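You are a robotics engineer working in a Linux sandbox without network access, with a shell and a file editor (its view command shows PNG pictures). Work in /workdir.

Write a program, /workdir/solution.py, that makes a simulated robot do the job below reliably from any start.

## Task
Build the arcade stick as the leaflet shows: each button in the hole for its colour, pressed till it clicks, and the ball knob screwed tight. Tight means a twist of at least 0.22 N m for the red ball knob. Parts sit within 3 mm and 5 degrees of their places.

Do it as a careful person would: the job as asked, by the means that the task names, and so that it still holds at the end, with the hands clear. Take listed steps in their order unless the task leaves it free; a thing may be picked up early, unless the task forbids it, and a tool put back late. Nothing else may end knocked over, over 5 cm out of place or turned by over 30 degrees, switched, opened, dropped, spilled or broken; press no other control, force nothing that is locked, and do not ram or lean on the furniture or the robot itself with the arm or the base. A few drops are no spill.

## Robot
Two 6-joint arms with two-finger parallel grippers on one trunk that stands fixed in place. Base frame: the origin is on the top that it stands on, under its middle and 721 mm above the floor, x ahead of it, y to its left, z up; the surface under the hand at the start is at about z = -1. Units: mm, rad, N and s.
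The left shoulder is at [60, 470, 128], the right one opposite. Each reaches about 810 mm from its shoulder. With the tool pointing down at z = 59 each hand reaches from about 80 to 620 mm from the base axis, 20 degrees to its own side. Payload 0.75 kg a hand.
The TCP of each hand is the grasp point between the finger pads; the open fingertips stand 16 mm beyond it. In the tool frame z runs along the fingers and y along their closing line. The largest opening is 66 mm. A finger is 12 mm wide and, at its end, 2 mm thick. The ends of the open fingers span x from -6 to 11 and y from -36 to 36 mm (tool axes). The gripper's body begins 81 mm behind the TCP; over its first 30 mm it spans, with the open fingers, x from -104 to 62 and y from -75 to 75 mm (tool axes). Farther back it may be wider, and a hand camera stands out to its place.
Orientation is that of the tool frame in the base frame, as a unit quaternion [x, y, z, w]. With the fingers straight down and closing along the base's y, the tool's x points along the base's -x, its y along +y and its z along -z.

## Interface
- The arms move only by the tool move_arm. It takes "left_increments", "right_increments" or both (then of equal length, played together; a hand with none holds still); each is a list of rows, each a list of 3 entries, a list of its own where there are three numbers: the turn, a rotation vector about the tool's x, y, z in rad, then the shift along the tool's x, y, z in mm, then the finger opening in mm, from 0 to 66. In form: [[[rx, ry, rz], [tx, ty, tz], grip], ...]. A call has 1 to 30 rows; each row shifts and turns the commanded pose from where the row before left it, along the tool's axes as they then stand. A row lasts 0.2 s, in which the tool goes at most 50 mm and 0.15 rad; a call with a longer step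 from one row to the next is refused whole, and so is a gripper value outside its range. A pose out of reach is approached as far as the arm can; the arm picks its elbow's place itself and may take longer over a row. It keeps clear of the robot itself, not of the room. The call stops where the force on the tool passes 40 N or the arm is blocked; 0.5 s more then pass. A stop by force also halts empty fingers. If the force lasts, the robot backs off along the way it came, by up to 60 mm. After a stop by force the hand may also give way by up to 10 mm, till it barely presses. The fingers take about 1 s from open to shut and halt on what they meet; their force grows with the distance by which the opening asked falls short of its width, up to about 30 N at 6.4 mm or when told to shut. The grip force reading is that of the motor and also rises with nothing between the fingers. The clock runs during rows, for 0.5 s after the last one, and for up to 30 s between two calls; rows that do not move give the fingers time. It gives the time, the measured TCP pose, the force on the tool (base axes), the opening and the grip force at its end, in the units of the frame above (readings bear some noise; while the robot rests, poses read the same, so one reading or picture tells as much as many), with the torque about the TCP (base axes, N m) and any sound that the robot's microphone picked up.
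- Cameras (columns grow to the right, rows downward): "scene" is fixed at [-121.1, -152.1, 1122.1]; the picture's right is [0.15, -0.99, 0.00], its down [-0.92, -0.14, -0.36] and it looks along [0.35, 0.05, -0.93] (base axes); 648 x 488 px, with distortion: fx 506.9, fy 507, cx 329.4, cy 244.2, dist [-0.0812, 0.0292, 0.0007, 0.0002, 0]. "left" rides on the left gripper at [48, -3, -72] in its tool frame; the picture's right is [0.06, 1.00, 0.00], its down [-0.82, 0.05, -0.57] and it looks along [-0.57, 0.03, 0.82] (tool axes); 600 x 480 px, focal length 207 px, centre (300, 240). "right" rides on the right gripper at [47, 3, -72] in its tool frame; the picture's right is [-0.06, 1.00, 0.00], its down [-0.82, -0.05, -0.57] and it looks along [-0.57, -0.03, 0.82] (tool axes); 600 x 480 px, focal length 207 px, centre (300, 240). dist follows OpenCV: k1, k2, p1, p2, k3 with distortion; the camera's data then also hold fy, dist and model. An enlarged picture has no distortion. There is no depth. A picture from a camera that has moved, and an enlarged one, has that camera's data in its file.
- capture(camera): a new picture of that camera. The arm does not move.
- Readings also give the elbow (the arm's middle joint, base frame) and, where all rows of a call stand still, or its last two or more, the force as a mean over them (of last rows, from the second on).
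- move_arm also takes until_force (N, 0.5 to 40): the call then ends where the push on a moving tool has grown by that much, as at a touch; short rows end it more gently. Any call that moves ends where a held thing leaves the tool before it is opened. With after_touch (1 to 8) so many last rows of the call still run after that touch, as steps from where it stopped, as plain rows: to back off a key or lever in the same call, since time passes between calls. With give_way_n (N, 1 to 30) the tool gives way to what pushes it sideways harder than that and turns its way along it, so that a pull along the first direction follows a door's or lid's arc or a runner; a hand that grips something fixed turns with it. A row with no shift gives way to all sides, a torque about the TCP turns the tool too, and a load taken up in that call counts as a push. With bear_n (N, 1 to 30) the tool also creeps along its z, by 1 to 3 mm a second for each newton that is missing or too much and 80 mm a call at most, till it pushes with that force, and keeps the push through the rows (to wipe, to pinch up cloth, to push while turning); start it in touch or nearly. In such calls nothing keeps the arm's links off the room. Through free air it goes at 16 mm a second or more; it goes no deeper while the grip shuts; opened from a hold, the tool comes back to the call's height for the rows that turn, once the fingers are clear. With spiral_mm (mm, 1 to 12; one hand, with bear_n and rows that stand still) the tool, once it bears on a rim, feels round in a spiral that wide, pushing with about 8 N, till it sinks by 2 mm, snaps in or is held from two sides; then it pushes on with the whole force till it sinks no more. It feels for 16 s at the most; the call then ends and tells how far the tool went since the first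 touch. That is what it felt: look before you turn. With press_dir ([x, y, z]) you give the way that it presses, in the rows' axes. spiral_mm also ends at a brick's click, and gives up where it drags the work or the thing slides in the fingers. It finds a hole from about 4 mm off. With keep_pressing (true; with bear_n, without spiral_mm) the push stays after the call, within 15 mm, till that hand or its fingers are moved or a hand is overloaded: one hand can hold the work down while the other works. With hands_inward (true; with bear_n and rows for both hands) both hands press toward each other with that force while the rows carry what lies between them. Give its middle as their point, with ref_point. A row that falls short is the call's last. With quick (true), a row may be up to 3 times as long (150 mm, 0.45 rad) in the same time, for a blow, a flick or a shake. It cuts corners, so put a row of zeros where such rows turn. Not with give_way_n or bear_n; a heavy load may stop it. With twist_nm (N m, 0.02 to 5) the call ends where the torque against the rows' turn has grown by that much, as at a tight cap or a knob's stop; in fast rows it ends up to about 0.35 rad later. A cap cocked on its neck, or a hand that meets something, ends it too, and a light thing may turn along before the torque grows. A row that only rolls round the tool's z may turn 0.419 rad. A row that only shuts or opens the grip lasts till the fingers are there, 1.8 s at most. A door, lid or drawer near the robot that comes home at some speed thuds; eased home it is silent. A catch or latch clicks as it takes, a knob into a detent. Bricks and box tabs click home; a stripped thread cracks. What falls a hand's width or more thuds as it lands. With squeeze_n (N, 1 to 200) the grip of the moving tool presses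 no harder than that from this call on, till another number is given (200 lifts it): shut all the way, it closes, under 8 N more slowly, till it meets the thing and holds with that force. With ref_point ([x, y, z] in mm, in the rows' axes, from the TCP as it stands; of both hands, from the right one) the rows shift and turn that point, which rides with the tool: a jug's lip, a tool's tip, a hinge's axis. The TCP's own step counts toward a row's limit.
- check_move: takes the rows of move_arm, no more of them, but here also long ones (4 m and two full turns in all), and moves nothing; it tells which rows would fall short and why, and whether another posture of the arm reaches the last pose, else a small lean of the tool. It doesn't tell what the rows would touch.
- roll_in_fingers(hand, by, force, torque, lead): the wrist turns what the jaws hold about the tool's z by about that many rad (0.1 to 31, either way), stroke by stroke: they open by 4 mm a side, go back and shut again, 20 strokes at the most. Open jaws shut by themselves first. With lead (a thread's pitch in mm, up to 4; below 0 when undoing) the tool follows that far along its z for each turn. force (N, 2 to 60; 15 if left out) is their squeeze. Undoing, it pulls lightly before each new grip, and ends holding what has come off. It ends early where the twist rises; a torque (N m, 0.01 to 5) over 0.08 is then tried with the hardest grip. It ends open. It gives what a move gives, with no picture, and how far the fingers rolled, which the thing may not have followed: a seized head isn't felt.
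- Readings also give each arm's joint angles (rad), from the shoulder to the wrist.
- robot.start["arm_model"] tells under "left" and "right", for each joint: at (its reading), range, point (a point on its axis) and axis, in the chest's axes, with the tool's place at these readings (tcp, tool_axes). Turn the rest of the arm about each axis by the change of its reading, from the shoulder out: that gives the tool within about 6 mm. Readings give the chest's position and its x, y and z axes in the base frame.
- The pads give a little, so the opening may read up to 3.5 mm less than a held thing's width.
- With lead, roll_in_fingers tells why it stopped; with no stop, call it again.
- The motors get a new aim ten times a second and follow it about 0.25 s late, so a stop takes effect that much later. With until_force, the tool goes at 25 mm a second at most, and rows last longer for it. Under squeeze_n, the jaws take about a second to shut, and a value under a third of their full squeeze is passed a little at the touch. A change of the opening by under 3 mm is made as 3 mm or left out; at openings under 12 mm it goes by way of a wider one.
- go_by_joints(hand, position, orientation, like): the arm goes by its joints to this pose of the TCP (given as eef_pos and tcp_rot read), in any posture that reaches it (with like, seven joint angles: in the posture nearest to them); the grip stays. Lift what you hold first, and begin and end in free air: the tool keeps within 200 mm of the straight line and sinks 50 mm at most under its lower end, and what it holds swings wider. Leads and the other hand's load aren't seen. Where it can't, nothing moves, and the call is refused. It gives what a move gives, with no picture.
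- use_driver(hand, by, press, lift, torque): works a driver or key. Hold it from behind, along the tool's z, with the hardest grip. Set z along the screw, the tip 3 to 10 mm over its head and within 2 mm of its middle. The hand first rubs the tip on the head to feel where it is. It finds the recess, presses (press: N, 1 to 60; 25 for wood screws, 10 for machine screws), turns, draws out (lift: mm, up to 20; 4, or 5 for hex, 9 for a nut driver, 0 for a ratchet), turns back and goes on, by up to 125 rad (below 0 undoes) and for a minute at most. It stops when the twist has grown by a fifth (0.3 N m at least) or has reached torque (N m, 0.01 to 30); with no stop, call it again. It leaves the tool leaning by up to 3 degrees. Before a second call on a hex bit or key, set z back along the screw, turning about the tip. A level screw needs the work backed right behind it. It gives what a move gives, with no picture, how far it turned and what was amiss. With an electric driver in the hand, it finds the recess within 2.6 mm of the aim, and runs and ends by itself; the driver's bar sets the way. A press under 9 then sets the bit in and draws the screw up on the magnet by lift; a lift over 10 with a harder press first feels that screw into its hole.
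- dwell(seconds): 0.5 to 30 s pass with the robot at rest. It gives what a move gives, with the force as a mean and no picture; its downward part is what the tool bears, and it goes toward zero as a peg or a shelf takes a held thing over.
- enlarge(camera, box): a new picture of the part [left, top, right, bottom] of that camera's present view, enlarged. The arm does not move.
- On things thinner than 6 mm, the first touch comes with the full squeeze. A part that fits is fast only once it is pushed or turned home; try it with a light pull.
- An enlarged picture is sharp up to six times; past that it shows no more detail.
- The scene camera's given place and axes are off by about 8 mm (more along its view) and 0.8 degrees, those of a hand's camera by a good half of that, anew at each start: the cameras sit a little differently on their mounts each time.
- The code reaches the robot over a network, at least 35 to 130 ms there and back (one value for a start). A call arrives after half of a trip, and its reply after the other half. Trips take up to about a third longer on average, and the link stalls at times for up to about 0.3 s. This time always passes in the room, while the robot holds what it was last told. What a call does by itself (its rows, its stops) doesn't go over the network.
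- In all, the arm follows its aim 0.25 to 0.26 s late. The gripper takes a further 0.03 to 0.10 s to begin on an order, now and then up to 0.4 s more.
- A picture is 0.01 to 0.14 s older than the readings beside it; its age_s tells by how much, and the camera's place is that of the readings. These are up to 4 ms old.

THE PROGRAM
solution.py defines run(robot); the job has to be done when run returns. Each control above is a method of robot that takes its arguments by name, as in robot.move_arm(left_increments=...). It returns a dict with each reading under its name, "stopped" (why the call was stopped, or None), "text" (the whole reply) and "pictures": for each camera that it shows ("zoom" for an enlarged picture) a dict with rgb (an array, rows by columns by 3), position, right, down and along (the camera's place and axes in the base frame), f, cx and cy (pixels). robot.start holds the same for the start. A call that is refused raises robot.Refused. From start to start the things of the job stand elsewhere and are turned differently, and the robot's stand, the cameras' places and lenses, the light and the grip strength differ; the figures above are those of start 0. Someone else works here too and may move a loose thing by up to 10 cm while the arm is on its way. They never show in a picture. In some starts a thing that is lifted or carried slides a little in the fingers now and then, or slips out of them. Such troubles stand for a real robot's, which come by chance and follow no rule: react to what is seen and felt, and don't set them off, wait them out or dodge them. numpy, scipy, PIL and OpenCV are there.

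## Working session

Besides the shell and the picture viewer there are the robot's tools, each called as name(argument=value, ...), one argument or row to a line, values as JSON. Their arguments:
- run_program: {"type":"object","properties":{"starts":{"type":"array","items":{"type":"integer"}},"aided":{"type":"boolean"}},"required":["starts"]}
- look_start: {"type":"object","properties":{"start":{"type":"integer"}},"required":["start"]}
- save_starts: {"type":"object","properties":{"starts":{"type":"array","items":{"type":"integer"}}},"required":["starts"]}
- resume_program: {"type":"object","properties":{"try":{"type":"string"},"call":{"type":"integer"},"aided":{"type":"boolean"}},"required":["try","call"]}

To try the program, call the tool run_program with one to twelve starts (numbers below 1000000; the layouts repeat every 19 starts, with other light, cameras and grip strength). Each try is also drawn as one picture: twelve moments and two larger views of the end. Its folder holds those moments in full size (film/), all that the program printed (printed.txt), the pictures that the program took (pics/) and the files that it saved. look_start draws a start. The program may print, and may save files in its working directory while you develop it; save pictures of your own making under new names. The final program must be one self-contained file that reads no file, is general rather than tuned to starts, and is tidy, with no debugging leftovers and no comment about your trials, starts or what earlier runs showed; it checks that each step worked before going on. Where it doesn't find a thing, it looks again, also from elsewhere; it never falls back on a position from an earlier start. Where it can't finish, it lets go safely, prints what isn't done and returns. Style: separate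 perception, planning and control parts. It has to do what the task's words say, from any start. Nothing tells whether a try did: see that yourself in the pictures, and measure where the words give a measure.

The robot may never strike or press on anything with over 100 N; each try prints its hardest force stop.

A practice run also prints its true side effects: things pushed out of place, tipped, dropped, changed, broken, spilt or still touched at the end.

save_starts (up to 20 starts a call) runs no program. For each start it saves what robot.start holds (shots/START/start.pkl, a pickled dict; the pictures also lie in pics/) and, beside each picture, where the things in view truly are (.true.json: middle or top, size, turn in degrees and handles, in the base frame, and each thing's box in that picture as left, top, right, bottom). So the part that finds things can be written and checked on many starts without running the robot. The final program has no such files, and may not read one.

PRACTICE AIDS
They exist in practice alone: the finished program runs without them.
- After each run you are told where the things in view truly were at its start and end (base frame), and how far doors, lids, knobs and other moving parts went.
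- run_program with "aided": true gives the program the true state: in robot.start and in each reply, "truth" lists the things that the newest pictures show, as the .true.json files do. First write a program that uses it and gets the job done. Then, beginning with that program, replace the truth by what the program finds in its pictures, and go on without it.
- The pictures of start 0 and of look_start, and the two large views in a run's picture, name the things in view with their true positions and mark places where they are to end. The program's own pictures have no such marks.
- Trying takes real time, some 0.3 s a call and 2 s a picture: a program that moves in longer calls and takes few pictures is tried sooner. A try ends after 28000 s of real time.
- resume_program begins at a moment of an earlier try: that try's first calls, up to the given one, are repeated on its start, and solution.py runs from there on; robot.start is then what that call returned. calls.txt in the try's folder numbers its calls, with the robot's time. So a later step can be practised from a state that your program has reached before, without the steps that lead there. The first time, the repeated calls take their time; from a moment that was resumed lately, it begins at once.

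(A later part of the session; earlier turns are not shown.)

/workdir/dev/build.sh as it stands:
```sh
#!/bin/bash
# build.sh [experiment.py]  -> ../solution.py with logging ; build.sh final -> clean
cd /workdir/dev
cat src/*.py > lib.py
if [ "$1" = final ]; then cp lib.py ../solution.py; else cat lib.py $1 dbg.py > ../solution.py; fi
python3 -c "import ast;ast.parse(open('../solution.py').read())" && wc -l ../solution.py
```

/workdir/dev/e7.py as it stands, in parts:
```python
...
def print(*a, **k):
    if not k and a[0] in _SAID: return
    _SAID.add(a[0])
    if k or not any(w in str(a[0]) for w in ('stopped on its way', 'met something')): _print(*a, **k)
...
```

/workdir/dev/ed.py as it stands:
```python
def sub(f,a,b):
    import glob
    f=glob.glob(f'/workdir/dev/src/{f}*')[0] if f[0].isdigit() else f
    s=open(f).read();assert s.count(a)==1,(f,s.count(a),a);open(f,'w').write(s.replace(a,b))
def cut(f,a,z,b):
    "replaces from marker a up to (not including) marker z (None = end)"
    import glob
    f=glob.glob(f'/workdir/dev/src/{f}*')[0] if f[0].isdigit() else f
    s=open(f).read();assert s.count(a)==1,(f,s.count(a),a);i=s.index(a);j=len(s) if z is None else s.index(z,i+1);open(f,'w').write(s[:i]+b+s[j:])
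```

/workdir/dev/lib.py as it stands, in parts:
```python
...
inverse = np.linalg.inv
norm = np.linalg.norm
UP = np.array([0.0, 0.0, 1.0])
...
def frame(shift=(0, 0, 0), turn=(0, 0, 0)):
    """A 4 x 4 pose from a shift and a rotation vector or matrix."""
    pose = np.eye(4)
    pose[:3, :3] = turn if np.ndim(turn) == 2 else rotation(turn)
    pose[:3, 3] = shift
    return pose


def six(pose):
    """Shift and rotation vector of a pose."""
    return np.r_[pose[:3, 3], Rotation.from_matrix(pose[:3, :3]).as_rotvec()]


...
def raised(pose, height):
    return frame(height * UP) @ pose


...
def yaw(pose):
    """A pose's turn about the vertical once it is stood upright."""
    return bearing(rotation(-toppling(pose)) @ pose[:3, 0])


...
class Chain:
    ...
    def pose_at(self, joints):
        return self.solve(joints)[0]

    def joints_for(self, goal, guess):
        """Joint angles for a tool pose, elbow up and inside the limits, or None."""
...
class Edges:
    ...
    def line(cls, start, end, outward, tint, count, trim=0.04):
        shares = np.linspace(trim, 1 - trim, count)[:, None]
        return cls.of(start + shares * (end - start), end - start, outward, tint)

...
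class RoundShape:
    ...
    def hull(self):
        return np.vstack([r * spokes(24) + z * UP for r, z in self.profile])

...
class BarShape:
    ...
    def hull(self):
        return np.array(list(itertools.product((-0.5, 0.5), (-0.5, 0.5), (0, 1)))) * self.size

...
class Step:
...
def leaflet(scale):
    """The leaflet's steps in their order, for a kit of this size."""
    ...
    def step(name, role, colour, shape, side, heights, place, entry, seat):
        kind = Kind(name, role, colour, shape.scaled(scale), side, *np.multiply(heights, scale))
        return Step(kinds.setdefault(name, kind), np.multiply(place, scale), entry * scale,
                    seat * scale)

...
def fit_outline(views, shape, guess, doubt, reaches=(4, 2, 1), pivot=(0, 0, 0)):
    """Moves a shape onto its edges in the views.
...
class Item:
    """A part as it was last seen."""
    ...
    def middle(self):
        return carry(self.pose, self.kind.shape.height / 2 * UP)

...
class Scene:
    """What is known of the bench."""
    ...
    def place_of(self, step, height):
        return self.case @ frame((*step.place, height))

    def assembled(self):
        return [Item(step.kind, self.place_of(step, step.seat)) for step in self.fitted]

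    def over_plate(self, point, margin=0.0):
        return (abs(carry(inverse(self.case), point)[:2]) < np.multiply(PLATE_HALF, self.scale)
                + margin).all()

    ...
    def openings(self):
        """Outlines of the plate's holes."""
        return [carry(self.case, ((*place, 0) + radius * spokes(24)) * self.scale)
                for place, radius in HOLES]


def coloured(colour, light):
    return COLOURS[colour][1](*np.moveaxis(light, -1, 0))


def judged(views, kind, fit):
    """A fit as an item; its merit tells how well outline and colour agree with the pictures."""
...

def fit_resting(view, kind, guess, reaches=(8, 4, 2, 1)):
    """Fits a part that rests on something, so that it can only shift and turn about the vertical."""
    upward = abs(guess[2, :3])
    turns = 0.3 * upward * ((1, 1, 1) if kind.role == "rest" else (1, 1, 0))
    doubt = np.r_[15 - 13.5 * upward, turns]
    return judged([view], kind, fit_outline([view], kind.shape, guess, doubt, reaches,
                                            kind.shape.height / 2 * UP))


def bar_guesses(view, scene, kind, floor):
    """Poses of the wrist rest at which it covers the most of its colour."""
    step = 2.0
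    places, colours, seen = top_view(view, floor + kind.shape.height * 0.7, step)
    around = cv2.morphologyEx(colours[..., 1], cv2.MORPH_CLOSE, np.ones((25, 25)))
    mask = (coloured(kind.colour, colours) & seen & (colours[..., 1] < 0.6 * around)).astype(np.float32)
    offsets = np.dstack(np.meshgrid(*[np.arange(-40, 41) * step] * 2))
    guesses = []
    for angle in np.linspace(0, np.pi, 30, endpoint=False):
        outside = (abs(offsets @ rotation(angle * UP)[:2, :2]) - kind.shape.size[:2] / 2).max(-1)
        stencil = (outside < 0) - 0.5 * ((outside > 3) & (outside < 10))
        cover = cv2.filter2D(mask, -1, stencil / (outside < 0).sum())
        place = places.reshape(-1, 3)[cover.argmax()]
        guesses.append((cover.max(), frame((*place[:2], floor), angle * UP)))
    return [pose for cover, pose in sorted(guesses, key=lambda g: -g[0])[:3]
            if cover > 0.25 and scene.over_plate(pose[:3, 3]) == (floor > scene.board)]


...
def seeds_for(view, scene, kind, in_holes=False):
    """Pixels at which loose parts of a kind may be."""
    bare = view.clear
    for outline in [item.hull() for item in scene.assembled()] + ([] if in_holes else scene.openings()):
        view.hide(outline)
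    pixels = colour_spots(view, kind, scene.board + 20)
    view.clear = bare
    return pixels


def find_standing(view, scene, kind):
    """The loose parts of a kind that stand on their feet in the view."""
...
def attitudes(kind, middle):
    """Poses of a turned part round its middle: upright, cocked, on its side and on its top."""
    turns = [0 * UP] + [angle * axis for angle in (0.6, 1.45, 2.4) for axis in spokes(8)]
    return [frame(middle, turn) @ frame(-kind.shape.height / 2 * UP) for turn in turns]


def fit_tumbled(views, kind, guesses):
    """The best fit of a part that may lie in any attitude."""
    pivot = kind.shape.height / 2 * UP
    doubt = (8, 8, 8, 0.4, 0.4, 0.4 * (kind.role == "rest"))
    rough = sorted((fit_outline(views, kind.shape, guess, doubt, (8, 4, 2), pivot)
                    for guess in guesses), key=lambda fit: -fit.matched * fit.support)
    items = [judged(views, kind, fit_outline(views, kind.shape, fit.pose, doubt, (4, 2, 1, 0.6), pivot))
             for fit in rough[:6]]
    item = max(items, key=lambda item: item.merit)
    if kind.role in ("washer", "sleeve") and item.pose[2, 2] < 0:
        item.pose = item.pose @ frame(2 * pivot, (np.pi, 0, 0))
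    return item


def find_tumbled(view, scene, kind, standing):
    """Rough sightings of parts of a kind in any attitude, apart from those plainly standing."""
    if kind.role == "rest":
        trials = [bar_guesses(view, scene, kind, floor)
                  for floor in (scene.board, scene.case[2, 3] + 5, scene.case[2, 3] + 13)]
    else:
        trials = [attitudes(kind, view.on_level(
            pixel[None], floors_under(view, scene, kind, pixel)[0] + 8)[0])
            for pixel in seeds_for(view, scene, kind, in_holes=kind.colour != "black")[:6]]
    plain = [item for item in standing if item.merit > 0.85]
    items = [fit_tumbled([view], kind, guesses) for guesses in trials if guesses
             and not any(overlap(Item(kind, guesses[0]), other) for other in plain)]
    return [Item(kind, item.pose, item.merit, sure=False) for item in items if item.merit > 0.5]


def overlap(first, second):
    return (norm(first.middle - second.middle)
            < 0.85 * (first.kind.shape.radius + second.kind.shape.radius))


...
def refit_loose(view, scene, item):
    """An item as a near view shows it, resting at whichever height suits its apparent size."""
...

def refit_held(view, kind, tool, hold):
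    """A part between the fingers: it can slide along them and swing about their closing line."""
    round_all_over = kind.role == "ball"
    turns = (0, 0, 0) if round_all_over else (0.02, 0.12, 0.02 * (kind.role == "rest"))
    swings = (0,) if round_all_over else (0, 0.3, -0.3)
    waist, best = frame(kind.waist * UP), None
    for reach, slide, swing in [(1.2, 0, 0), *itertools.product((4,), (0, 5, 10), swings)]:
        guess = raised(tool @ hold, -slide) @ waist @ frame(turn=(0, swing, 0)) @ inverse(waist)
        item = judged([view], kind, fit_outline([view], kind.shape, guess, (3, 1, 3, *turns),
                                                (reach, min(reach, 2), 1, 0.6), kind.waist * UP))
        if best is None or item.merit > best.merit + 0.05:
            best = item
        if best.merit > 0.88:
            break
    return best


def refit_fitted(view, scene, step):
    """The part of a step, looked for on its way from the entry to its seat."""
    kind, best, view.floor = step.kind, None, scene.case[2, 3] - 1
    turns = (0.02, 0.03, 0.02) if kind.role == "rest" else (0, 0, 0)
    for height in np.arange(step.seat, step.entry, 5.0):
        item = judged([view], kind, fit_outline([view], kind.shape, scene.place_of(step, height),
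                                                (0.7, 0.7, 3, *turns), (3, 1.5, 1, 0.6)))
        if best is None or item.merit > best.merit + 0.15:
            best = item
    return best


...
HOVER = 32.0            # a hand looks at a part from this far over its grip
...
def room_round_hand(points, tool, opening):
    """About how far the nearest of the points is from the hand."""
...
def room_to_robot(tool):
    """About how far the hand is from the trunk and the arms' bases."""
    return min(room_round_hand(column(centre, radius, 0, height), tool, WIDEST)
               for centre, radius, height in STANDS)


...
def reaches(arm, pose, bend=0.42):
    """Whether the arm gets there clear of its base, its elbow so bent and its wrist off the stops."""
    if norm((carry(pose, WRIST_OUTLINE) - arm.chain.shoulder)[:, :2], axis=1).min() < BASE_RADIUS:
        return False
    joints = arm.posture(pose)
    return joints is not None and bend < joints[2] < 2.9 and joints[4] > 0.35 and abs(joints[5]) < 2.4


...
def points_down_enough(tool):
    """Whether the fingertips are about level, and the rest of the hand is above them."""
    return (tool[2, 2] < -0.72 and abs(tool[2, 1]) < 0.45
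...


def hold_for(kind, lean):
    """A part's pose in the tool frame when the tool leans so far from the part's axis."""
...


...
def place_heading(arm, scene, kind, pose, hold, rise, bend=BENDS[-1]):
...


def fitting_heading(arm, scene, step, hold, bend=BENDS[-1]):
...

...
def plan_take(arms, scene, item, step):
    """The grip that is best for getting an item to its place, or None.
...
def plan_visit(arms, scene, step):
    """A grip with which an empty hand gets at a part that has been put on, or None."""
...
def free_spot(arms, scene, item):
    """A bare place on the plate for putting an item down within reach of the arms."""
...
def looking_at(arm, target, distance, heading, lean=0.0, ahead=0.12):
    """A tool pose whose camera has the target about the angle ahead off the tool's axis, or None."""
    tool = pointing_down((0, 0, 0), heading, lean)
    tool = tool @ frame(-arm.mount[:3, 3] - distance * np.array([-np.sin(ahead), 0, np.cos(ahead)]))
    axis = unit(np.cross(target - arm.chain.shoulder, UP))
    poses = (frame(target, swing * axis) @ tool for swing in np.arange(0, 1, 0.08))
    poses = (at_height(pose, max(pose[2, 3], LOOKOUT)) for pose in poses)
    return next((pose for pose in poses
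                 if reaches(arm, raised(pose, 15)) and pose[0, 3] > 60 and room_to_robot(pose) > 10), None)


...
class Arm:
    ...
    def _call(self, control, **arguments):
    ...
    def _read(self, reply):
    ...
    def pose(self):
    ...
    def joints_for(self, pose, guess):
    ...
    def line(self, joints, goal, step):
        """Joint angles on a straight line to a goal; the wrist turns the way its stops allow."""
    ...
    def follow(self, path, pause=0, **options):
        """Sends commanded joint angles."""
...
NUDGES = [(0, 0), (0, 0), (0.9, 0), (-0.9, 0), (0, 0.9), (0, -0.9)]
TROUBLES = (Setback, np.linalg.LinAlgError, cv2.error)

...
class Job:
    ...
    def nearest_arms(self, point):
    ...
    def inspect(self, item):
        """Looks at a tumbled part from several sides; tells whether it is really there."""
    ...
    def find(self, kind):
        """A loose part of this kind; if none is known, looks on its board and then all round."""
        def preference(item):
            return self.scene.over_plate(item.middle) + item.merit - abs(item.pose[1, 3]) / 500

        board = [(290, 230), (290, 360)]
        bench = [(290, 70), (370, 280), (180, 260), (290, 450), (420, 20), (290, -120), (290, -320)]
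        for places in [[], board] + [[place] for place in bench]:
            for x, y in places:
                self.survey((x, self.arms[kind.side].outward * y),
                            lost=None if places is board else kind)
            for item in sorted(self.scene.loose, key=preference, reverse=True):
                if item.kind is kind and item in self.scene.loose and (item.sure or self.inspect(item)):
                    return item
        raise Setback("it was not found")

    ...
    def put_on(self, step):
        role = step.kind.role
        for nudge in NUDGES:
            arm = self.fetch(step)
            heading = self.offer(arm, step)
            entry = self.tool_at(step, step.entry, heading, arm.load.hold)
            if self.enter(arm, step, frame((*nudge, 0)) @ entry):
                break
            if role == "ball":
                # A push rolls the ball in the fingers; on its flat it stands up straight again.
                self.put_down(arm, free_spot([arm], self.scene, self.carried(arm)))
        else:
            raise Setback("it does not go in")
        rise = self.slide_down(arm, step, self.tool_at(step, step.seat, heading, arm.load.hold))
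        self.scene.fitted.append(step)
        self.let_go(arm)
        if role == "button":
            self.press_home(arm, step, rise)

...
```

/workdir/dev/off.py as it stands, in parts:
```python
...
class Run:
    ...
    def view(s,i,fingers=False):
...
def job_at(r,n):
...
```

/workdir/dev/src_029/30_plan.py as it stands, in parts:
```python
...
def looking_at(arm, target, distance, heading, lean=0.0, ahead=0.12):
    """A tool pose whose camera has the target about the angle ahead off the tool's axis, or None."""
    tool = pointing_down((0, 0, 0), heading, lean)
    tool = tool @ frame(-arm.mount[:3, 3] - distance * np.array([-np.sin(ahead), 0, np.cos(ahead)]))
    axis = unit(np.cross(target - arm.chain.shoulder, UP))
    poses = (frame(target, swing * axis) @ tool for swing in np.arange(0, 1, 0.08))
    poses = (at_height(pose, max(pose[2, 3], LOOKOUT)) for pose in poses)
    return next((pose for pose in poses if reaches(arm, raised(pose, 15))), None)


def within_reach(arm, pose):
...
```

```bash
cd /workdir/dev && W=130 ./lg 035_start19 135 170; echo; W=130 ./lg 035_start12 110 140 | tail -24
```

```text
135 inspected [131,133,135] [('ball knob',335,130,45,1,'tilt0.00?'),('ball knob',334,130,45,0.84)] ('TRUE','arcade stick case',[-3
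135 take left [334,130.4,45.1] heading -111.1 lean 0.0
137 move l [332,127,99] err [-0.8,-0.2,-1.9] F [0,-1,2]  
138 loose 138 1.0 d [0.1,0,-0.3] over board 37.3
139 down 6.1 err [-0.8,-0.3,24.1] F [-0,-1,2]  
140 down 6.0 err [-0.2,0.5,18.5] F [0,-0,3]  
141 down 6.2 err [0.1,-0,12.3] F [1,-0,2]  
142 down 6.2 err [-0.5,0.6,6.5] F [0,-0,2]  
143 down 6.5 err [0.6,-0.6,0.5] F [1,-1,3]  
144 move l [334,127,90] err [0.9,-0.7,-1.4] F [0,-0,-4]  
145 down 5.4 err [-1.2,1.8,18.3] F [0,-1,3]  
146 down 6.1 err [-0.1,0.4,12.2] F [1,-1,2]  
147 down 6.1 err [0.2,-0.1,6.3] F [1,-1,2]  
148 down 6.3 err [0,0.7,-0.3] F [1,-1,3]  
149 open 0.0 30.2 12.5  
150 move l [333,128,99] err [-0.1,0.9,-1.7] F [1,-1,-4]  
151 held 151 1.0 waist [3.6,0.5,7.8] tilt [-0,-0.3] open 30.2
152 move l [278,83,136] err [0.3,-1.7,-0.9] F [-3,5,-2] foot [0.3,-1.6,68] 
153 held 153 1.0 waist [3.6,0.5,7.9] tilt [-0,-0.3] open 30.2
154 case 154 (413,385,[0.2,-0,0.1,0.4,-0.1,-0.4])
155 down 5.6 err [-0.1,-1.5,18.5] F [0,-1,3] foot [-0.1,-1.5,63.9] 
156 down 6.2 err [-0.4,-0.6,12.8] F [1,-2,2] foot [-0.4,-0.6,58.2] 
157 down 6.4 err [-0.7,0.5,6.5] F [0,-1,3] foot [-0.7,0.5,51.9] 
158 down 6.5 err [-0.6,0.1,0.1] F [0,-1,3] foot [-0.6,0.1,45.4] 
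159 down 7.1 err [0.3,-2.1,-1.8] F [1,-4,14] foot [0.3,-2.1,41] 
160 held 160 1.0 waist [3.2,0.6,6.3] tilt [-0,-0.3] open 29.5
160 set down [334.7,130.3,45.7] (-21,0.0)
161 move l [337,129,91] err [-0.5,0.1,-0.9] F [0,-1,2]  
162 held 162 1.0 waist [3.3,0.6,6] tilt [-0,-0.3] open 29.5
163 down 5.3 err [-0.2,0.1,16.3] F [1,-1,2]  
164 down 5.4 err [0.2,0.2,10.8] F [-0,-0,2]  
165 down 5.4 err [0.3,-0.1,5.2] F [0,-1,2]  
166 down 5.2 err [-0.3,0.6,0.2] F [0,-1,2]  
167 down 5.2 err [-0.3,-0,1.6] F [0,-0,7]  
168 down 1.6 err [0.1,-0.4,1.6] F [-0,2,11]  
169 relax F [2.1,-2.3,3.1]  
170 open 40.3 40.3 0.1  

119 open 0.0 31.6 12.7  
120 move l [186,73,97] err [-0.4,0.8,-0.9] F [-1,-0,-4]  
121 held 121 1.0 waist [2.1,-0.3,7] tilt [-0.1,0] open 31.6
122 move l [262,62,133] err [-0.4,-0.2,-0.4] F [-4,7,-2] foot [-0.4,-0.2,69.2] 
123 held 123 1.0 waist [2,-0.3,7.1] tilt [-0.1,0] open 31.6
124 case 124 (409,395,[-0.2,0.1,0,0,-0.5,0.9])
125 down 5.8 err [-0.9,0.9,17.8] F [-0,-1,2] foot [-0.9,0.9,63.9] 
126 down 5.9 err [-0,0.4,11.5] F [0,-1,2] foot [-0,0.4,57.6] 
127 down 5.8 err [-0.1,0.1,6.2] F [0,-2,3] foot [-0.1,0.1,52.3] 
128 down 6.2 err [-0.1,0.4,-0.4] F [0,-0,2] foot [-0.1,0.4,45.7] 
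129 down 6.6 err [-1.1,-1.3,-2.4] F [-0,-4,14] foot [-1.1,-1.3,41.2] 
130 held 130 1.0 waist [2,-0.6,4.8] tilt [-0.1,0] open 30.8
130 set down [188.8,75.1,42.4] (-41.9,0.0)
131 move l [190,75,87] err [-0.3,0.9,-0.5] F [1,-1,2]  
132 held 132 1.0 waist [2.1,-0.5,4.3] tilt [-0.1,0] open 30.0
133 down 5.5 err [-0.1,0,17] F [1,-1,2]  
134 down 5.7 err [-0.4,0.1,10.9] F [1,-0,3]  
135 down 5.4 err [-0,-0.8,5.9] F [-0,-2,2]  
136 down 5.9 err [0.2,-0.2,-0.1] F [0,-1,2]  
137 down 4.9 err [-0,-0.2,2.1] F [1,-1,12]  
138 relax F [0.4,-2.9,3.6]  
139 open 40.9 41.3 0.1  
140 move l [191,74,94] err [0.6,0.3,-0.4] F [1,0,-4]  
140 SETBACK it does not go in
```

```bash
cd /workdir/dev; ls ../shots | tr '\n' ' '; cat > q6.py <<'E'
from off import *
seen={}
for d in sorted(glob.glob('../runs/02[5-9]_*')+glob.glob('../runs/03*_*')):
    try: r=Run(os.path.basename(d))
    except Exception: continue
    s=int(d.split('start')[1])
    if not r.truth or r.calls[0][2]['time_s']>0: continue
    T=r.truth;c=T[0];last=[x[2]['truth'] for x in r.calls if x[2].get('truth') and x[2]['truth'][0]['name']==c['name']][-1][0]
    mv=np.array(last['centre'])-c['centre']
    if norm(mv)>5: print('case moved',d,mv.round())
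    big=np.mean([t['centre'] for t in T if 'large' in t['name']],0);sl=[t for t in T if 'sleeve' in t['name']][0]
    seen[s%19]=(*c['centre'][:2],c.get('yaw',c.get('turn')),*sl['centre'][:2],sl.get('yaw',sl.get('turn')),*big[:2],T[-1].get('yaw',T[-1].get('turn')))
print(T[0]);print(len(seen));print(np.array([seen[k] for k in sorted(seen)],float).round())
E
python3 q6.py; head -5 ../runs/034_start100/calls.txt; tail -3 ../runs/034_start100/calls.txt; ls ../runs/034_start100
```

```text
0 1 10 11 12 13 14 15 16 17 18 2 3 4 5 6 7 8 9 case moved ../runs/034_start102 [ 78. -53.   0.]
{'name': 'arcade stick case', 'centre': [302.0, 5.0, 43.0], 'size': [275.0, 190.0, 88.0], 'yaw': -71.0, 'tilt': 0, 'foot_top_z': [-1.0, 87.0]}
19
[[ 302.    5.  -71.  250.  304.  -79.  322. -291.  -79.]
 [ 258.   -9. -100.  238.  276.  -80.  292. -312.  -83.]
 [ 262.   -1.  -53.  219.  290.  -79.  288. -301.  -80.]
 [ 285.  -60.  -82.  252.  249.  -86.  335. -341.  -79.]
 [ 342.  -26.  -76.  314.  304.  -82.  360. -325.  -81.]
 [ 309.  -46.  -62.  268.  280.  -82.  368. -331.  -76.]
 [ 261.   31. -114.  326.  353.  -98.  175. -227. -100.]
 [ 298.   32.  -71.  311.  312.  -85.  319. -288.  -85.]
 [ 330.   -7.  -78.  311.  260.  -86.  362. -337.  -79.]
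 [ 293.   20.  -94.  304.  323.  -84.  296. -271.  -87.]
 [ 338.   29.  -57.  309.  330.  -81.  364. -266.  -81.]
 [ 224.   53.  -89.  327.  338. -110.  139. -222. -103.]
 [ 280.  -25.  -80.  325.  304.  -89.  303. -296.  -90.]
 [ 287.   -3.  -87.  284.  306.  -90.  314. -287.  -86.]
 [ 348.  -17.  -80.  296.  292.  -77.  370. -328.  -83.]
 [ 257.  -11.  -92.  277.  287.  -83.  297. -314.  -83.]
 [ 274.  -11.  -64.  229.  302.  -55.  334. -294.  -76.]
 [ 268.   23.  -72.  238.  286.  -78.  316. -306.  -78.]
 [ 213.  -23.  -95.  184.  261.  -77.  281. -330.  -77.]]
1 0.8 s go_by_joints
2 1.5 s go_by_joints
3 4.1 s move_arm
4 6.1 s move_arm
5 7.8 s move_arm
860 1011.7 s move_arm
861 1016.5 s move_arm
862 1017.4 s move_arm
calls.txt
ck168.pkl
ck227.pkl
ck286.pkl
ck333.pkl
ck367.pkl
ck406.pkl
ck435.pkl
ck466.pkl
ck48.pkl
ck499.pkl
ck531.pkl
ck564.pkl
ck610.pkl
ck640.pkl
ck667.pkl
ck92.pkl
film
film.png
log.pkl
out.txt
pics
printed.txt
solution.py
```

```bash
cd /workdir/dev && cat > pl.py <<'E'
from off import *
import time
rng=np.random.default_rng(int(sys.argv[1]));t0=time.time();n=0
ds=sorted(glob.glob('../runs/029_*')+glob.glob('../runs/034_*'))
def setup(d):
    r=Run(os.path.basename(d));j=job_at(r,60);K={s.kind.name:s.kind for s in j.steps};sc=j.scene;sc.loose=[]
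    for t in r.truth[1:]:
        k=K[t['name']];sc.loose.append(Item(k,frame((*t['centre'][:2],sc.board+k.stand),np.radians(t['yaw'])*UP)))
    w,s=sc.loose[1].pose[:3,3],sc.loose[2].pose[:3,3];sc.loose.append(Item(K['ball knob'],frame((*(2*s-w)[:2],sc.board))))
    return j
def walk(j):
    sc=j.scene;out=[];arms=list(j.arms.values())
    for k,st in enumerate(j.steps):
        it=max((i for i in sc.loose if i.kind is st.kind),key=lambda i:-abs(i.pose[1,3]))
        for _ in range(3):
            g=plan_take(j.nearest_arms(it.middle),sc,it,st)
            if g is None or fitting_heading(g.arm,sc,st,hold_for(st.kind,g.lean)) is not None: break
            it.pose=free_spot(arms,sc,it);g=None
        if g is None: out.append((k,'take',it.pose[:2,3].round().tolist(),sc.place_of(st,0)[:2,3].round().tolist()))
        sc.loose.remove(it);sc.fitted.append(st)
        if k>11 and not plan_visit(arms,sc,st): out.append((k,'visit',sc.place_of(st,0)[:2,3].round().tolist()))
    return out
if __name__=='__main__':
  while time.time()-t0<520:
    d=rng.choice(ds);j=setup(d);sc=j.scene;a=rng.uniform(0,6.3);m=rng.uniform(60,100)*np.array([np.cos(a),np.sin(a),0])
    sc.case=frame(m)@sc.case
    if any(sc.over_plate(i.middle,35) for i in sc.loose) or sc.case[0,3]<190: continue
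    o=walk(j);n+=1
    if o: print(d[8:],sc.case[:2,3].round(),round(np.degrees(yaw(sc.case))),o,flush=True)
  print('n',n)
E
(python3 pl.py 1 > pl1.txt 2>&1 &); python3 pl.py 2 > pl2.txt 2>&1; sleep 15; cat pl1.txt pl2.txt | cut -c1-250
```

```text
n 51
n 52
```

```bash
cd /workdir/dev && cat > q7.py <<'E'
from off import *
import collections
rng=np.random.default_rng(0);R=collections.defaultdict(list)
for d in sorted(glob.glob('../runs/029_*')+glob.glob('../runs/034_*')):
    r=Run(os.path.basename(d))
    for n in r.notes:
        if n[0]!='loose' or n[2][0][2]<.75 or r.meta[n[1]]['opening']>60: continue
        K={s.kind.name:s.kind for s in leaflet(n[3])};k=K[n[2][0][0]];p=n[2][0][1];sc=Scene(n[4],n[3])
        if len(sys.argv)>1 and k.role!=sys.argv[1] or k.role=='button' and rng.random()<.7: continue
        v=r.view(n[1])
        for _ in range(8 if k.role=='rest' else 2):
            a=rng.uniform(0,6.3);m=rng.uniform(5,35)*np.array([np.cos(a),np.sin(a),0])
            if k.role=='rest': m=np.array([rng.uniform(-40,40),rng.uniform(-6,6),0])
            f=refit_loose(v,sc,Item(k,p@frame(m,rng.uniform(-.05,.05)*UP)));e=norm((f.pose-p)[:3,3])
            R[k.name].append('rej' if f.merit<.6 else 'ok' if e<2.5 else 'BAD')
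            if R[k.name][-1]=='BAD': print(d[8:],n[1],k.name,m.round(),round(f.merit,2),six(inverse(p)@f.pose)[:3].round(1))
for k,v in R.items(): print(k,collections.Counter(v))
E
time python3 q7.py | tail -50
```

```text
029_start1 526 wrist rest [36. -4.  0.] 0.64 [36.2 -0.2 -1.6]
029_start1 526 wrist rest [-6. -0.  0.] 0.79 [-2.4 -0.2 -2.7]
029_start1 526 wrist rest [40. -2.  0.] 0.68 [43.6 -0.2 -3.1]
029_start15 497 wrist rest [-11.  -2.   0.] 0.76 [-2.1 -0.1 -2.2]
029_start15 497 wrist rest [-8.  6.  0.] 0.75 [-2.2 -0.1 -2.4]
029_start16 507 wrist rest [30.  5.  0.] 0.6 [31.6 -0.2 -1.1]
029_start23 565 wrist rest [13.  2.  0.] 0.72 [14.5 -0.1 -1. ]
029_start23 565 wrist rest [-6.  1.  0.] 0.85 [-3.  -0.1 -2.1]
029_start23 565 wrist rest [13.  3.  0.] 0.7 [14.5 -0.1 -1.1]
029_start27 552 wrist rest [-3.  4.  0.] 0.88 [-2.6 -0.2 -2.2]
029_start27 552 wrist rest [28. -4.  0.] 0.61 [29.4 -0.2 -2. ]
029_start27 552 wrist rest [-3.  3.  0.] 0.88 [-2.6 -0.2 -2.2]
029_start27 552 wrist rest [25. -5.  0.] 0.61 [28.4 -0.2 -2. ]
029_start35 512 wrist rest [-12.  -1.   0.] 0.74 [-2.5 -0.1 -2.1]
029_start8 541 wrist rest [20. -4.  0.] 0.65 [23.8 -0.2 -2. ]
029_start8 541 wrist rest [20.  2.  0.] 0.62 [21.  -0.2 -1. ]
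029_start8 541 wrist rest [30.  6.  0.] 0.65 [24.8 -0.2 -1.1]
029_start8 541 wrist rest [15.  6.  0.] 0.61 [20.3 -0.3 -1.8]
034_start100 576 wrist rest [-5.  4.  0.] 0.81 [-2.9  0.1 -2.2]
034_start100 576 wrist rest [-2. -4.  0.] 0.82 [-2.8  0.1 -2.2]
034_start100 576 wrist rest [-6.  2.  0.] 0.82 [-2.9  0.1 -2.2]
034_start102 575 wrist rest [21. -3.  0.] 0.67 [22.3 -0.  -0.8]
034_start102 575 wrist rest [-11.  -1.   0.] 0.63 [-5.9  0.4 -4. ]
034_start103 575 wrist rest [22. -2.  0.] 0.61 [25.6  0.1 -1.8]
034_start103 575 wrist rest [20.  0.  0.] 0.61 [24.8  0.1 -1.8]
034_start103 575 wrist rest [34.  2.  0.] 0.61 [38.   0.  -1.8]
034_start105 524 wrist rest [19.  2.  0.] 0.71 [20.7  0.   0.5]
034_start105 524 wrist rest [32. -5.  0.] 0.67 [27.6  0.   0.5]
034_start105 524 wrist rest [24. -5.  0.] 0.69 [25.   0.   0.5]
034_start105 524 wrist rest [28. -2.  0.] 0.69 [25.   0.   0.5]
034_start105 524 wrist rest [33.  1.  0.] 0.68 [32.9  0.   0.5]
034_start106 469 wrist rest [29.  2.  0.] 0.61 [34.3 -0.1 -2.4]
034_start107 535 wrist rest [38.  3.  0.] 0.61 [39.5 -0.1 -1.1]
034_start107 535 wrist rest [-3.  1.  0.] 0.85 [-2.8 -0.  -2.4]
034_start107 535 wrist rest [26.  6.  0.] 0.66 [22.5 -0.1 -1.1]
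034_start107 535 wrist rest [20. -1.  0.] 0.65 [24.1 -0.1 -2.1]
034_start109 544 wrist rest [29. -4.  0.] 0.68 [25.8 -0.  -0.4]
034_start110 506 wrist rest [36. -1.  0.] 0.6 [32.7 -0.2 -2.7]
034_start110 506 wrist rest [38. -1.  0.] 0.61 [33.5 -0.2 -1.6]
034_start111 542 wrist rest [36.  2.  0.] 0.62 [34.6 -0.2 -0.9]
small white button Counter({'rej': 42, 'ok': 4})
large red button Counter({'rej': 25, 'ok': 7})
wrist rest Counter({'rej': 109, 'BAD': 46, 'ok': 37})
dust washer Counter({'rej': 38, 'ok': 10})
shaft sleeve Counter({'rej': 42, 'ok': 6})
ball knob Counter({'rej': 36, 'ok': 16})
small black button Counter({'rej': 33, 'ok': 5})
large yellow button Counter({'rej': 9, 'ok': 3})
large blue button Counter({'rej': 26, 'ok': 4})
large green button Counter({'rej': 32, 'ok': 4})
real	1m5.868s
user	1m5.442s
sys	0m0.286s
```

```bash
cd /workdir/dev && cp lib.py old_lib.py && python3 - <<'E'
from ed import *
cut('20','def fit_resting','def bar_guesses','''def fit_resting(view, kind, guess, reaches=(8, 4, 2, 1)):
    """Fits a part that rests on something, so that it can only shift and turn about the vertical.

    The bar's long edges fit wherever it lies along them, so it is tried at several places.
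    """
    bar, upward = kind.role == "rest", abs(guess[2, :3])
    doubt = np.r_[15 - 13.5 * upward, 0.3 * upward * (1, 1, bar)]
    fits = [fit_outline([view], kind.shape, guess @ frame((slide, 0, 0)), doubt, reaches,
                        kind.shape.height / 2 * UP) for slide in (range(-40, 41, 8) if bar else [0])]
    return max((judged([view], kind, fit) for fit in fits), key=lambda item: item.merit)


''')
E
./build.sh; time python3 q7.py rest | awk '{ if ($0 ~ /Counter/ || $0 !~ /\[-[23]\./) print }' | tail -30
cat > q8.py <<'E'
from off import *
import old_lib,time
for d in sorted(glob.glob('../runs/029_*')+glob.glob('../runs/034_*')):
    r=Run(os.path.basename(d));o=[]
    for n in r.notes:
        if n[0]=='parts' and r.meta[n[1]]['side']=='left' and n[5]<13 or n[0]=='loose' and n[2][0][0]=='wrist rest':
            k=leaflet(n[3])[12].kind;sc=Scene(n[4],n[3]);v=r.view(n[1]);t=[t for t in r.calls[n[1]][2].get('truth',[]) if t['name']=='wrist rest']
            if not t: continue
            s=''
            for L in(old_lib,lib):
                f=max(L.find_standing(v,sc,k),key=lambda i:i.merit,default=None) if n[0]=='parts' else L.refit_loose(v,sc,Item(k,n[5]))
                s+=f'{f.merit:.2f}@{f.middle[1]-t[0]["centre"][1]:.0f}>' if f else '->'
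            o.append(n[0][0]+' '+s[:-1])
    print(d[8:],*o,sep=' | ')
E
time python3 q8.py
```

```text
2197 ../solution.py
wrist rest Counter({'ok': 188, 'BAD': 4})
029_start0 | p 0.63@2>0.65@2 | p 0.81@1>0.81@1 | p 1.00@1>1.00@1 | l 0.97@1>0.97@1
029_start1 | p 0.70@-1>0.74@11 | p 0.78@-0>0.79@-0 | l 0.83@-0>0.85@-0
029_start13 | p ->0.73@6 | p 0.81@5>0.81@5 | p 0.98@4>0.98@4 | l 0.88@5>0.88@5
029_start15 | p ->- | p 0.74@-4>0.74@-4 | l 0.92@-4>0.92@-4
029_start16 | p ->- | p 0.67@-1>0.67@-1 | l 0.96@0>0.96@0
029_start17 | p 0.63@-2>0.74@-3 | p 0.82@-3>0.82@-3 | l 0.92@-3>0.92@-3
029_start23 | p ->0.81@2 | p 0.75@1>0.77@1 | l 0.96@2>0.96@2
029_start27 | p 0.72@5>0.72@5 | p 0.82@5>0.82@5 | p 0.99@4>0.99@4 | l 0.90@4>0.90@4
029_start32 | p ->0.72@5 | p 0.85@5>0.86@5 | l 0.98@5>0.98@5
029_start35 | p ->- | p 0.73@-0>0.73@-0 | l 0.93@1>0.93@1
029_start5 | p ->0.65@5 | p 0.69@6>0.69@6 | l 0.98@4>0.99@4
029_start8 | p 0.80@5>0.81@5 | p 0.86@5>0.86@5 | l 0.97@4>0.97@4
034_start100 | p ->- | p 0.61@3>0.61@3 | l 0.48@27>0.84@3 | p 0.77@4>0.77@4 | l 0.82@3>0.82@3
034_start101 | p ->0.73@-1 | p 0.95@-3>0.95@-3 | l 0.99@-2>0.99@-2
034_start102 | p ->0.86@-5 | p 0.87@-4>0.87@-4 | l 0.86@-4>0.86@-4
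034_start103 | p 0.81@5>0.81@5 | p 0.86@5>0.86@5 | l 0.89@4>0.90@4
034_start104 | p 0.65@-28>0.77@3 | p 0.89@2>0.89@2 | l 0.94@3>0.94@3
034_start105 | p 0.73@-1>0.73@-1 | p 0.70@-1>0.70@-1 | l 0.56@-18>0.90@-1 | p 0.65@-10>0.90@-0 | l 0.88@-0>0.91@-0
034_start106 | p 0.60@0>0.62@0 | p 1.00@-0>1.00@-0 | p 0.98@-0>0.98@-0 | l 0.91@-0>0.91@-0
034_start107 | p 0.91@1>0.92@1 | p 0.86@1>0.87@1 | l 0.96@1>0.96@1
034_start108 | p ->0.63@5 | p 0.68@5>0.69@5 | l 0.95@5>0.96@5
034_start109 | p 0.87@-2>0.88@-2 | p 0.73@-2>0.74@-2 | l 0.94@-3>0.94@-3
034_start110 | p 0.68@-3>0.71@-3 | p 0.69@-4>0.69@-4 | l 0.86@-3>0.86@-3
034_start111 | p ->- | p 0.68@-1>0.68@-1 | p 0.94@1>0.94@1 | l 0.95@-0>0.95@-0
real	2m55.891s
user	2m55.625s
sys	0m0.072s

real	1m59.808s
user	1m59.260s
sys	0m0.964s
```

```bash
cd /workdir/dev && cp lib.py old_lib.py && python3 - <<'E'
from ed import *
cut('20','def refit_held','def refit_fitted','''def refit_held(view, kind, tool, hold):
    """A part between the fingers: it can slide along them and swing about their closing line."""
    ball, bar = kind.role == "ball", kind.role == "rest"
    doubt = (3, 1, 3, 0, 0, 0) if ball else (3, 1, 3, 0.02, 0.12, 0.02 * bar)
    trials = [(1.2, 0, 0, 0), *itertools.product([4], (0, 5, 10), [0], [0] if ball else (0, 0.3, -0.3))]
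    if bar:
        trials += [(4, 0, along, 0) for along in range(-48, 49, 6)]
    waist, best = kind.waist * UP, None
    for reach, down, along, swing in trials:
        guess = raised(tool @ hold, -down) @ frame(waist, (0, swing, 0)) @ frame((along, 0, 0) - waist)
        item = judged([view], kind, fit_outline([view], kind.shape, guess, doubt,
                                                (reach, min(reach, 2), 1, 0.6), waist))
        if best is None or item.merit > best.merit + 0.05:
            best = item
        if best.merit > 0.88:
            break
    return best


''')
E
./build.sh; cat > q9.py <<'E'
from off import *
import old_lib,collections
rng=np.random.default_rng(0);C=collections.Counter()
for d in sorted(glob.glob('../runs/029_*')+glob.glob('../runs/034_*')):
    r=Run(os.path.basename(d))
    for n in r.notes:
        if n[0]=='held' and n[2][0][0]=='wrist rest':
            k=leaflet(n[3])[12].kind;v=r.view(n[1]);p=n[2][0][1]
            for x in(0,*rng.uniform(-45,45,4)):
                f=refit_held(v,k,n[4],n[5]@frame((x,0,0)));e=six(inverse(p)@f.pose)[:3];ok=norm(e)<1.5;C[x==0,ok]+=1
                if not ok: print(d[8:],n[1],round(x),round(n[2][0][2],2),round(f.merit,2),e.round(1))
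print(C)
E
time python3 q9.py | tail -40
```

```text
2199 ../solution.py
029_start1 536 32 0.89 0.79 [ 1.3  0.2 -0.7]
029_start27 560 -4 0.84 0.8 [-3.9 -0.2  1.4]
029_start27 560 27 0.84 0.79 [-3.9 -0.2  1.4]
029_start27 560 -24 0.84 0.79 [-3.9 -0.2  1.4]
029_start27 560 -40 0.84 0.79 [-3.9 -0.2  1.4]
034_start103 583 -22 0.8 0.73 [-3.9  0.   1.3]
034_start103 583 -23 0.8 0.7 [-4.  -0.   0.9]
034_start103 583 -25 0.8 0.77 [-4.  -0.   1.2]
034_start103 585 0 0.82 0.9 [-2.3  0.   0.6]
034_start103 585 -34 0.82 0.9 [-2.3  0.   0.6]
034_start103 585 -19 0.82 0.9 [-2.4  0.   0.6]
034_start103 585 8 0.82 0.9 [-2.3  0.   0.6]
034_start103 585 5 0.82 0.91 [-2.3  0.   0.6]
034_start110 516 -28 0.88 0.79 [ 1.4  0.2 -0.7]
034_start110 516 2 0.88 0.8 [ 1.5  0.2 -0.8]
Counter({(np.False_, np.True_): 186, (True, np.True_): 49, (np.False_, np.False_): 14, (True, np.False_): 1})
real	0m37.005s
user	0m36.918s
sys	0m0.121s
```

```bash
cd /workdir/dev && python3 - <<'E'
from ed import *
sub('50','''            if role == "ball":
                # A push rolls the ball in the fingers; on its flat it stands up straight again.
''','''            if role == "ball" or nudge == NUDGES[-1]:
                # A push skews a part in the fingers, the ball at once; on the plate it stands straight.
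''')
sub('50','TROUBLES = (Setback, np.linalg.LinAlgError, cv2.error)','TROUBLES = (Setback, ValueError, cv2.error)')
E
./build.sh final; python3 -c "import numpy as np;print(issubclass(np.linalg.LinAlgError,ValueError))"; awk 'length>100{print FILENAME":"FNR": "length": "$0}' src/*.py; python3 - <<'E'
import ast,re,collections
s=open('lib.py').read();t=ast.parse(s)
names=set()
for n in ast.walk(t):
    if isinstance(n,(ast.FunctionDef,ast.ClassDef)): names.add(n.name)
    if isinstance(n,ast.Attribute) and isinstance(n.ctx,ast.Store): names.add(n.attr)
for n in t.body:
    if isinstance(n,ast.Assign): names|={x.id for x in n.targets if isinstance(x,ast.Name)}
print([n for n in names if len(re.findall(r'\b'+n+r'\b',s))<2])
for f in ast.walk(t):
    if isinstance(f,ast.FunctionDef):
        st={x.id for x in ast.walk(f) if isinstance(x,ast.Name) and isinstance(x.ctx,ast.Store)}|{a.arg for a in f.args.args};ld={x.id for x in ast.walk(f) if isinstance(x,ast.Name) and isinstance(x.ctx,ast.Load)}
        u=st-ld-{'_','self'}
        if u: print(f.name,u)
E
W=120 ./lg 034_start102 0 900 'cal |scene|case [0-9]+ None'
```

```text
2096 ../solution.py
True
src/20_percept.py:261: 101:             case = chain.pose_at(joints + offsets) @ mount @ frame(seen[:3, 3] * scale, seen[:3, :3])
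src/20_percept.py:324: 101:         """Marks in a view what the plate hides of an item that lies in a hole or beside the case."""
src/20_percept.py:378: 101:                         kind.shape.height / 2 * UP) for slide in (range(-40, 41, 8) if bar else [0])]
src/20_percept.py:387: 104:     mask = (coloured(kind.colour, colours) & seen & (colours[..., 1] < 0.6 * around)).astype(np.float32)
src/20_percept.py:410: 104:     for outline in [item.hull() for item in scene.assembled()] + ([] if in_holes else scene.openings()):
src/20_percept.py:426: 104:                    for lift in {0, kind.stand} for height in np.multiply((0.5, 0.9), kind.shape.height)]
src/20_percept.py:427: 103:     return [item for item in (fit_resting(view, kind, guess) for guess in guesses) if item.merit > 0.6]
src/20_percept.py:442: 104:     items = [judged(views, kind, fit_outline(views, kind.shape, fit.pose, doubt, (4, 2, 1, 0.6), pivot))
src/20_percept.py:515: 101:     seen = fit_tumbled(views, kind, [raised(item.pose, lift) for lift in (0, -10, -20, 10)] + turned)
src/20_percept.py:544: 104:     trials = [(1.2, 0, 0, 0), *itertools.product([4], (0, 5, 10), [0], [0] if ball else (0, 0.3, -0.3))]
src/20_percept.py:549: 103:         guess = raised(tool @ hold, -down) @ frame(waist, (0, swing, 0)) @ frame((along, 0, 0) - waist)
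src/30_plan.py:72: 102:     rooms = np.array([min(room_round_hand(cloud, raised(tool, height), opening) for height in (0, 25))
src/30_plan.py:74: 107:     return 6 * (np.sum(np.exp(-np.maximum(rooms, -4) / 2.5)) + np.exp(-max(room_to_robot(tool), -40) / 10))
src/30_plan.py:82: 102:     """Whether the arm gets there clear of its base, its elbow so bent and its wrist off the stops."""
src/30_plan.py:86: 102:     return joints is not None and bend < joints[2] < 2.9 and joints[4] > 0.35 and abs(joints[5]) < 2.4
src/30_plan.py:132: 102:         if points_down_enough(tool) and reaches(arm, tool, bend) and reaches(arm, raised(tool, rise)):
src/30_plan.py:228: 101:         heading = place_heading(arm, scene, step.kind, touch, hold_for(step.kind, lean), HOVER, bend)
src/30_plan.py:251: 101:     """A tool pose whose camera has the target about the angle ahead off the tool's axis, or None."""
src/30_plan.py:258: 107:                  if reaches(arm, raised(pose, 15)) and pose[0, 3] > 60 and room_to_robot(pose) > 10), None)
src/40_control.py:30: 102:         self.play_band = np.array([[-3, -27, -16, -1.5, -4.5, -4.5], [3, 2, 1.5, 1.5, 6, 4.5]]) / 1000
src/40_control.py:79: 101:         return self.joints_for(pose, (-self.outward * radial, 0.3, 1.4, 0, 1.4, self.outward * roll))
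src/40_control.py:130: 103:             self._read(self._call(self.robot.move_arm, **{self.side + "_increments": rows}, **options))
src/40_control.py:193: 101:             if not unstopped or self.force[2] > self.TOUCH * (1 if before - gap < 0.7 * drop else 2):
src/40_control.py:219: 104:             if not self.follow([self.joints + self.lead + turn * share for share in (0.5, 1)], pause=2):
src/50_job.py:183: 105:         if seen and seen.merit > 0.5 and not any(overlap(seen, part) for part in self.scene.assembled()):
src/50_job.py:202: 104:                 if item.kind is kind and item in self.scene.loose and (item.sure or self.inspect(item)):
src/50_job.py:237: 103:         """Looks for the case after it has been moved; a camera behind the bar would see too little."""
src/50_job.py:315: 102:         """Gets the step's part into a hand that reaches its place, by way of the plate if need be."""
src/50_job.py:369: 104:                 # A push skews a part in the fingers, the ball at once; on the plate it stands straight.
src/50_job.py:398: 103:         """Brings an empty hand over a part that has been put on; gives the arm and the part's rise."""
src/50_job.py:400: 103:             grip = plan_visit(self.nearest_arms(self.scene.place_of(step, 0)[:3, 3]), self.scene, step)
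src/50_job.py:492: 103:                 self.scene.loose = distinct(self.scene.loose + [Item(step.kind, place, 0, sure=False)])
[]
edges {'eye'}
edges {'view'}
25 cal [-0,5.1,-1.5,-82.5,-17.8,60.5] [390.83,-33.46,44.18,0,0,-1.24] 0.9608 [0.8,0.6,0.5,1,0.9,1.1,0.9,0.9] [0,0,0,0,1,
48 cal [-0,-2.5,2.5,42,-42.4,54.9] [377.7,-28.32,43.19,0,0,-1.23] 0.9634 [1.2,1.6,0.5,1.1,1.6,0.5,1.1,0.9] [0,0,0,0,0,0,
48 scene [381.14,-26.12,43.68,0,0,-1.22] 0.9620998104018874 [-6.9,22.2]
```

```bash
cd /workdir/dev && python3 - <<'E'
from ed import *
sub('20','''            case = chain.pose_at(joints + offsets) @ mount @ frame(seen[:3, 3] * scale, seen[:3, :3])
''','''            camera = chain.pose_at(joints + offsets) @ mount
            case = camera @ frame(seen[:3, 3] * scale, seen[:3, :3])
''')
sub('20','Marks in a view what the plate hides of an item that lies in a hole or beside the case.','Marks in a view what the plate hides of an item in a hole or beside the case.')
sub('20','''    fits = [fit_outline([view], kind.shape, guess @ frame((slide, 0, 0)), doubt, reaches,
                        kind.shape.height / 2 * UP) for slide in (range(-40, 41, 8) if bar else [0])]
''','''    pivot = kind.shape.height / 2 * UP
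    fits = [fit_outline([view], kind.shape, guess @ frame((along, 0, 0)), doubt, reaches, pivot)
            for along in (range(-40, 41, 8) if bar else [0])]
''')
sub('20','''    mask = (coloured(kind.colour, colours) & seen & (colours[..., 1] < 0.6 * around)).astype(np.float32)
''','''    mask = np.float32(coloured(kind.colour, colours) & seen & (colours[..., 1] < 0.6 * around))
''')
sub('20','''    bare = view.clear
    for outline in [item.hull() for item in scene.assembled()] + ([] if in_holes else scene.openings()):
''','''    bare, holes = view.clear, [] if in_holes else scene.openings()
    for outline in [item.hull() for item in scene.assembled()] + holes:
''')
sub('20','''                   for lift in {0, kind.stand} for height in np.multiply((0.5, 0.9), kind.shape.height)]
    return [item for item in (fit_resting(view, kind, guess) for guess in guesses) if item.merit > 0.6]
''','''                   for lift in {0, kind.stand}
                   for height in np.multiply((0.5, 0.9), kind.shape.height)]
    items = [fit_resting(view, kind, guess) for guess in guesses]
    return [item for item in items if item.merit > 0.6]
''')
sub('20','''    items = [judged(views, kind, fit_outline(views, kind.shape, fit.pose, doubt, (4, 2, 1, 0.6), pivot))
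             for fit in rough[:6]]
    item = max(items, key=lambda item: item.merit)
''','''    fine = [fit_outline(views, kind.shape, fit.pose, doubt, (4, 2, 1, 0.6), pivot)
            for fit in rough[:6]]
    item = max((judged(views, kind, fit) for fit in fine), key=lambda item: item.merit)
''')
sub('20','''    seen = fit_tumbled(views, kind, [raised(item.pose, lift) for lift in (0, -10, -20, 10)] + turned)
''','''    lifted = [raised(item.pose, lift) for lift in (0, -10, -20, 10)]
    seen = fit_tumbled(views, kind, lifted + turned)
''')
sub('20','''    trials = [(1.2, 0, 0, 0), *itertools.product([4], (0, 5, 10), [0], [0] if ball else (0, 0.3, -0.3))]
    if bar:
        trials += [(4, 0, along, 0) for along in range(-48, 49, 6)]
    waist, best = kind.waist * UP, None
    for reach, down, along, swing in trials:
        guess = raised(tool @ hold, -down) @ frame(waist, (0, swing, 0)) @ frame((along, 0, 0) - waist)
''','''    swings = [0] if ball else [0, 0.3, -0.3]
    searches = [(1.2, 0, 0, 0)] + [(4, down, 0, swing) for down in (0, 5, 10) for swing in swings]
    if bar:
        searches += [(4, 0, along, 0) for along in range(-48, 49, 6)]
    waist, best = kind.waist * UP, None
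    for reach, down, along, swing in searches:
        slip = frame(waist, (0, swing, 0)) @ frame((along, 0, 0) - waist)
        guess = raised(tool @ hold, -down) @ slip
''')
sub('20','''        trials = [bar_guesses(view, scene, kind, floor)''','''        groups = [bar_guesses(view, scene, kind, floor)''')
sub('20','''        trials = [attitudes(''','''        groups = [attitudes(''')
sub('20','''for guesses in trials if''','''for guesses in groups if''')
sub('30','''    rooms = np.array([min(room_round_hand(cloud, raised(tool, height), opening) for height in (0, 25))
                      for cloud in clouds])
    return 6 * (np.sum(np.exp(-np.maximum(rooms, -4) / 2.5)) + np.exp(-max(room_to_robot(tool), -40) / 10))
''','''    rooms = [min(room_round_hand(cloud, raised(tool, height), opening) for height in (0, 25))
             for cloud in clouds]
    by_things = np.exp(-np.maximum(rooms, -4) / 2.5).sum()
    by_robot = np.exp(-max(room_to_robot(tool), -40) / 10)
    return 6 * (by_things + by_robot)
''')
sub('30','Whether the arm gets there clear of its base, its elbow so bent and its wrist off the stops.','Whether the arm gets there clear of its base, elbow so bent and wrist off its stops.')
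sub('30','''    return joints is not None and bend < joints[2] < 2.9 and joints[4] > 0.35 and abs(joints[5]) < 2.4
''','''    return (joints is not None and bend < joints[2] < 2.9
            and joints[4] > 0.35 and abs(joints[5]) < 2.4)
''')
sub('30','''        if points_down_enough(tool) and reaches(arm, tool, bend) and reaches(arm, raised(tool, rise)):
''','''        if (points_down_enough(tool) and reaches(arm, tool, bend)
                and reaches(arm, raised(tool, rise))):
''')
sub('30','''        heading = place_heading(arm, scene, step.kind, touch, hold_for(step.kind, lean), HOVER, bend)
''','''        hold = hold_for(step.kind, lean)
        heading = place_heading(arm, scene, step.kind, touch, hold, HOVER, bend)
''')
sub('30',"A tool pose whose camera has the target about the angle ahead off the tool's axis, or None.","A tool pose whose camera sees the target at an angle ahead of the tool's axis, or None.")
sub('30','''    return next((pose for pose in poses
                 if reaches(arm, raised(pose, 15)) and pose[0, 3] > 60 and room_to_robot(pose) > 10), None)
''','''    return next((pose for pose in poses if reaches(arm, raised(pose, 15))
                 and pose[0, 3] > 60 and room_to_robot(pose) > 10), None)
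''')
sub('40','''        self.play_band = np.array([[-3, -27, -16, -1.5, -4.5, -4.5], [3, 2, 1.5, 1.5, 6, 4.5]]) / 1000
''','''        self.play_band = np.array([[-3, -27, -16, -1.5, -4.5, -4.5],
                                   [3, 2, 1.5, 1.5, 6, 4.5]]) / 1000
''')
sub('40','''        return self.joints_for(pose, (-self.outward * radial, 0.3, 1.4, 0, 1.4, self.outward * roll))
''','''        guess = (-self.outward * radial, 0.3, 1.4, 0, 1.4, self.outward * roll)
        return self.joints_for(pose, guess)
''')
sub('40','''            self._read(self._call(self.robot.move_arm, **{self.side + "_increments": rows}, **options))
''','''            arguments = {self.side + "_increments": rows, **options}
            self._read(self._call(self.robot.move_arm, **arguments))
''')
sub('40','''            if not unstopped or self.force[2] > self.TOUCH * (1 if before - gap < 0.7 * drop else 2):
''','''            held_back = before - gap < 0.7 * drop
            if not unstopped or self.force[2] > self.TOUCH * (1 if held_back else 2):
''')
sub('40','''            if not self.follow([self.joints + self.lead + turn * share for share in (0.5, 1)], pause=2):
''','''            path = [self.joints + self.lead + turn * share for share in (0.5, 1)]
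            if not self.follow(path, pause=2):
''')
sub('50','''        if seen and seen.merit > 0.5 and not any(overlap(seen, part) for part in self.scene.assembled()):
''','''        if (seen and seen.merit > 0.5
                and not any(overlap(seen, part) for part in self.scene.assembled())):
''')
sub('50','''            for item in sorted(self.scene.loose, key=preference, reverse=True):
                if item.kind is kind and item in self.scene.loose and (item.sure or self.inspect(item)):
''','''            known = [item for item in self.scene.loose if item.kind is kind]
            for item in sorted(known, key=preference, reverse=True):
                if item in self.scene.loose and (item.sure or self.inspect(item)):
''')
sub('50','Looks for the case after it has been moved; a camera behind the bar would see too little.','Looks for the case once it has been moved; a camera behind the bar sees too little.')
sub('50',"Gets the step's part into a hand that reaches its place, by way of the plate if need be.","Gets the step's part into a hand that reaches its place, if need be via the plate.")
sub('50',"# A push skews a part in the fingers, the ball at once; on the plate it stands straight.","# Pushes skew a part in the fingers; on the plate it stands up straight again.")
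sub('50',"Brings an empty hand over a part that has been put on; gives the arm and the part's rise.","Brings an empty hand over a part that is put on; gives the arm and the part's rise.")
sub('50','''            grip = plan_visit(self.nearest_arms(self.scene.place_of(step, 0)[:3, 3]), self.scene, step)
''','''            arms = self.nearest_arms(self.scene.place_of(step, 0)[:3, 3])
            grip = plan_visit(arms, self.scene, step)
''')
E
./build.sh; awk 'length>100' src/*.py
```

```text
2219 ../solution.py
                self.scene.loose = distinct(self.scene.loose + [Item(step.kind, place, 0, sure=False)])
```

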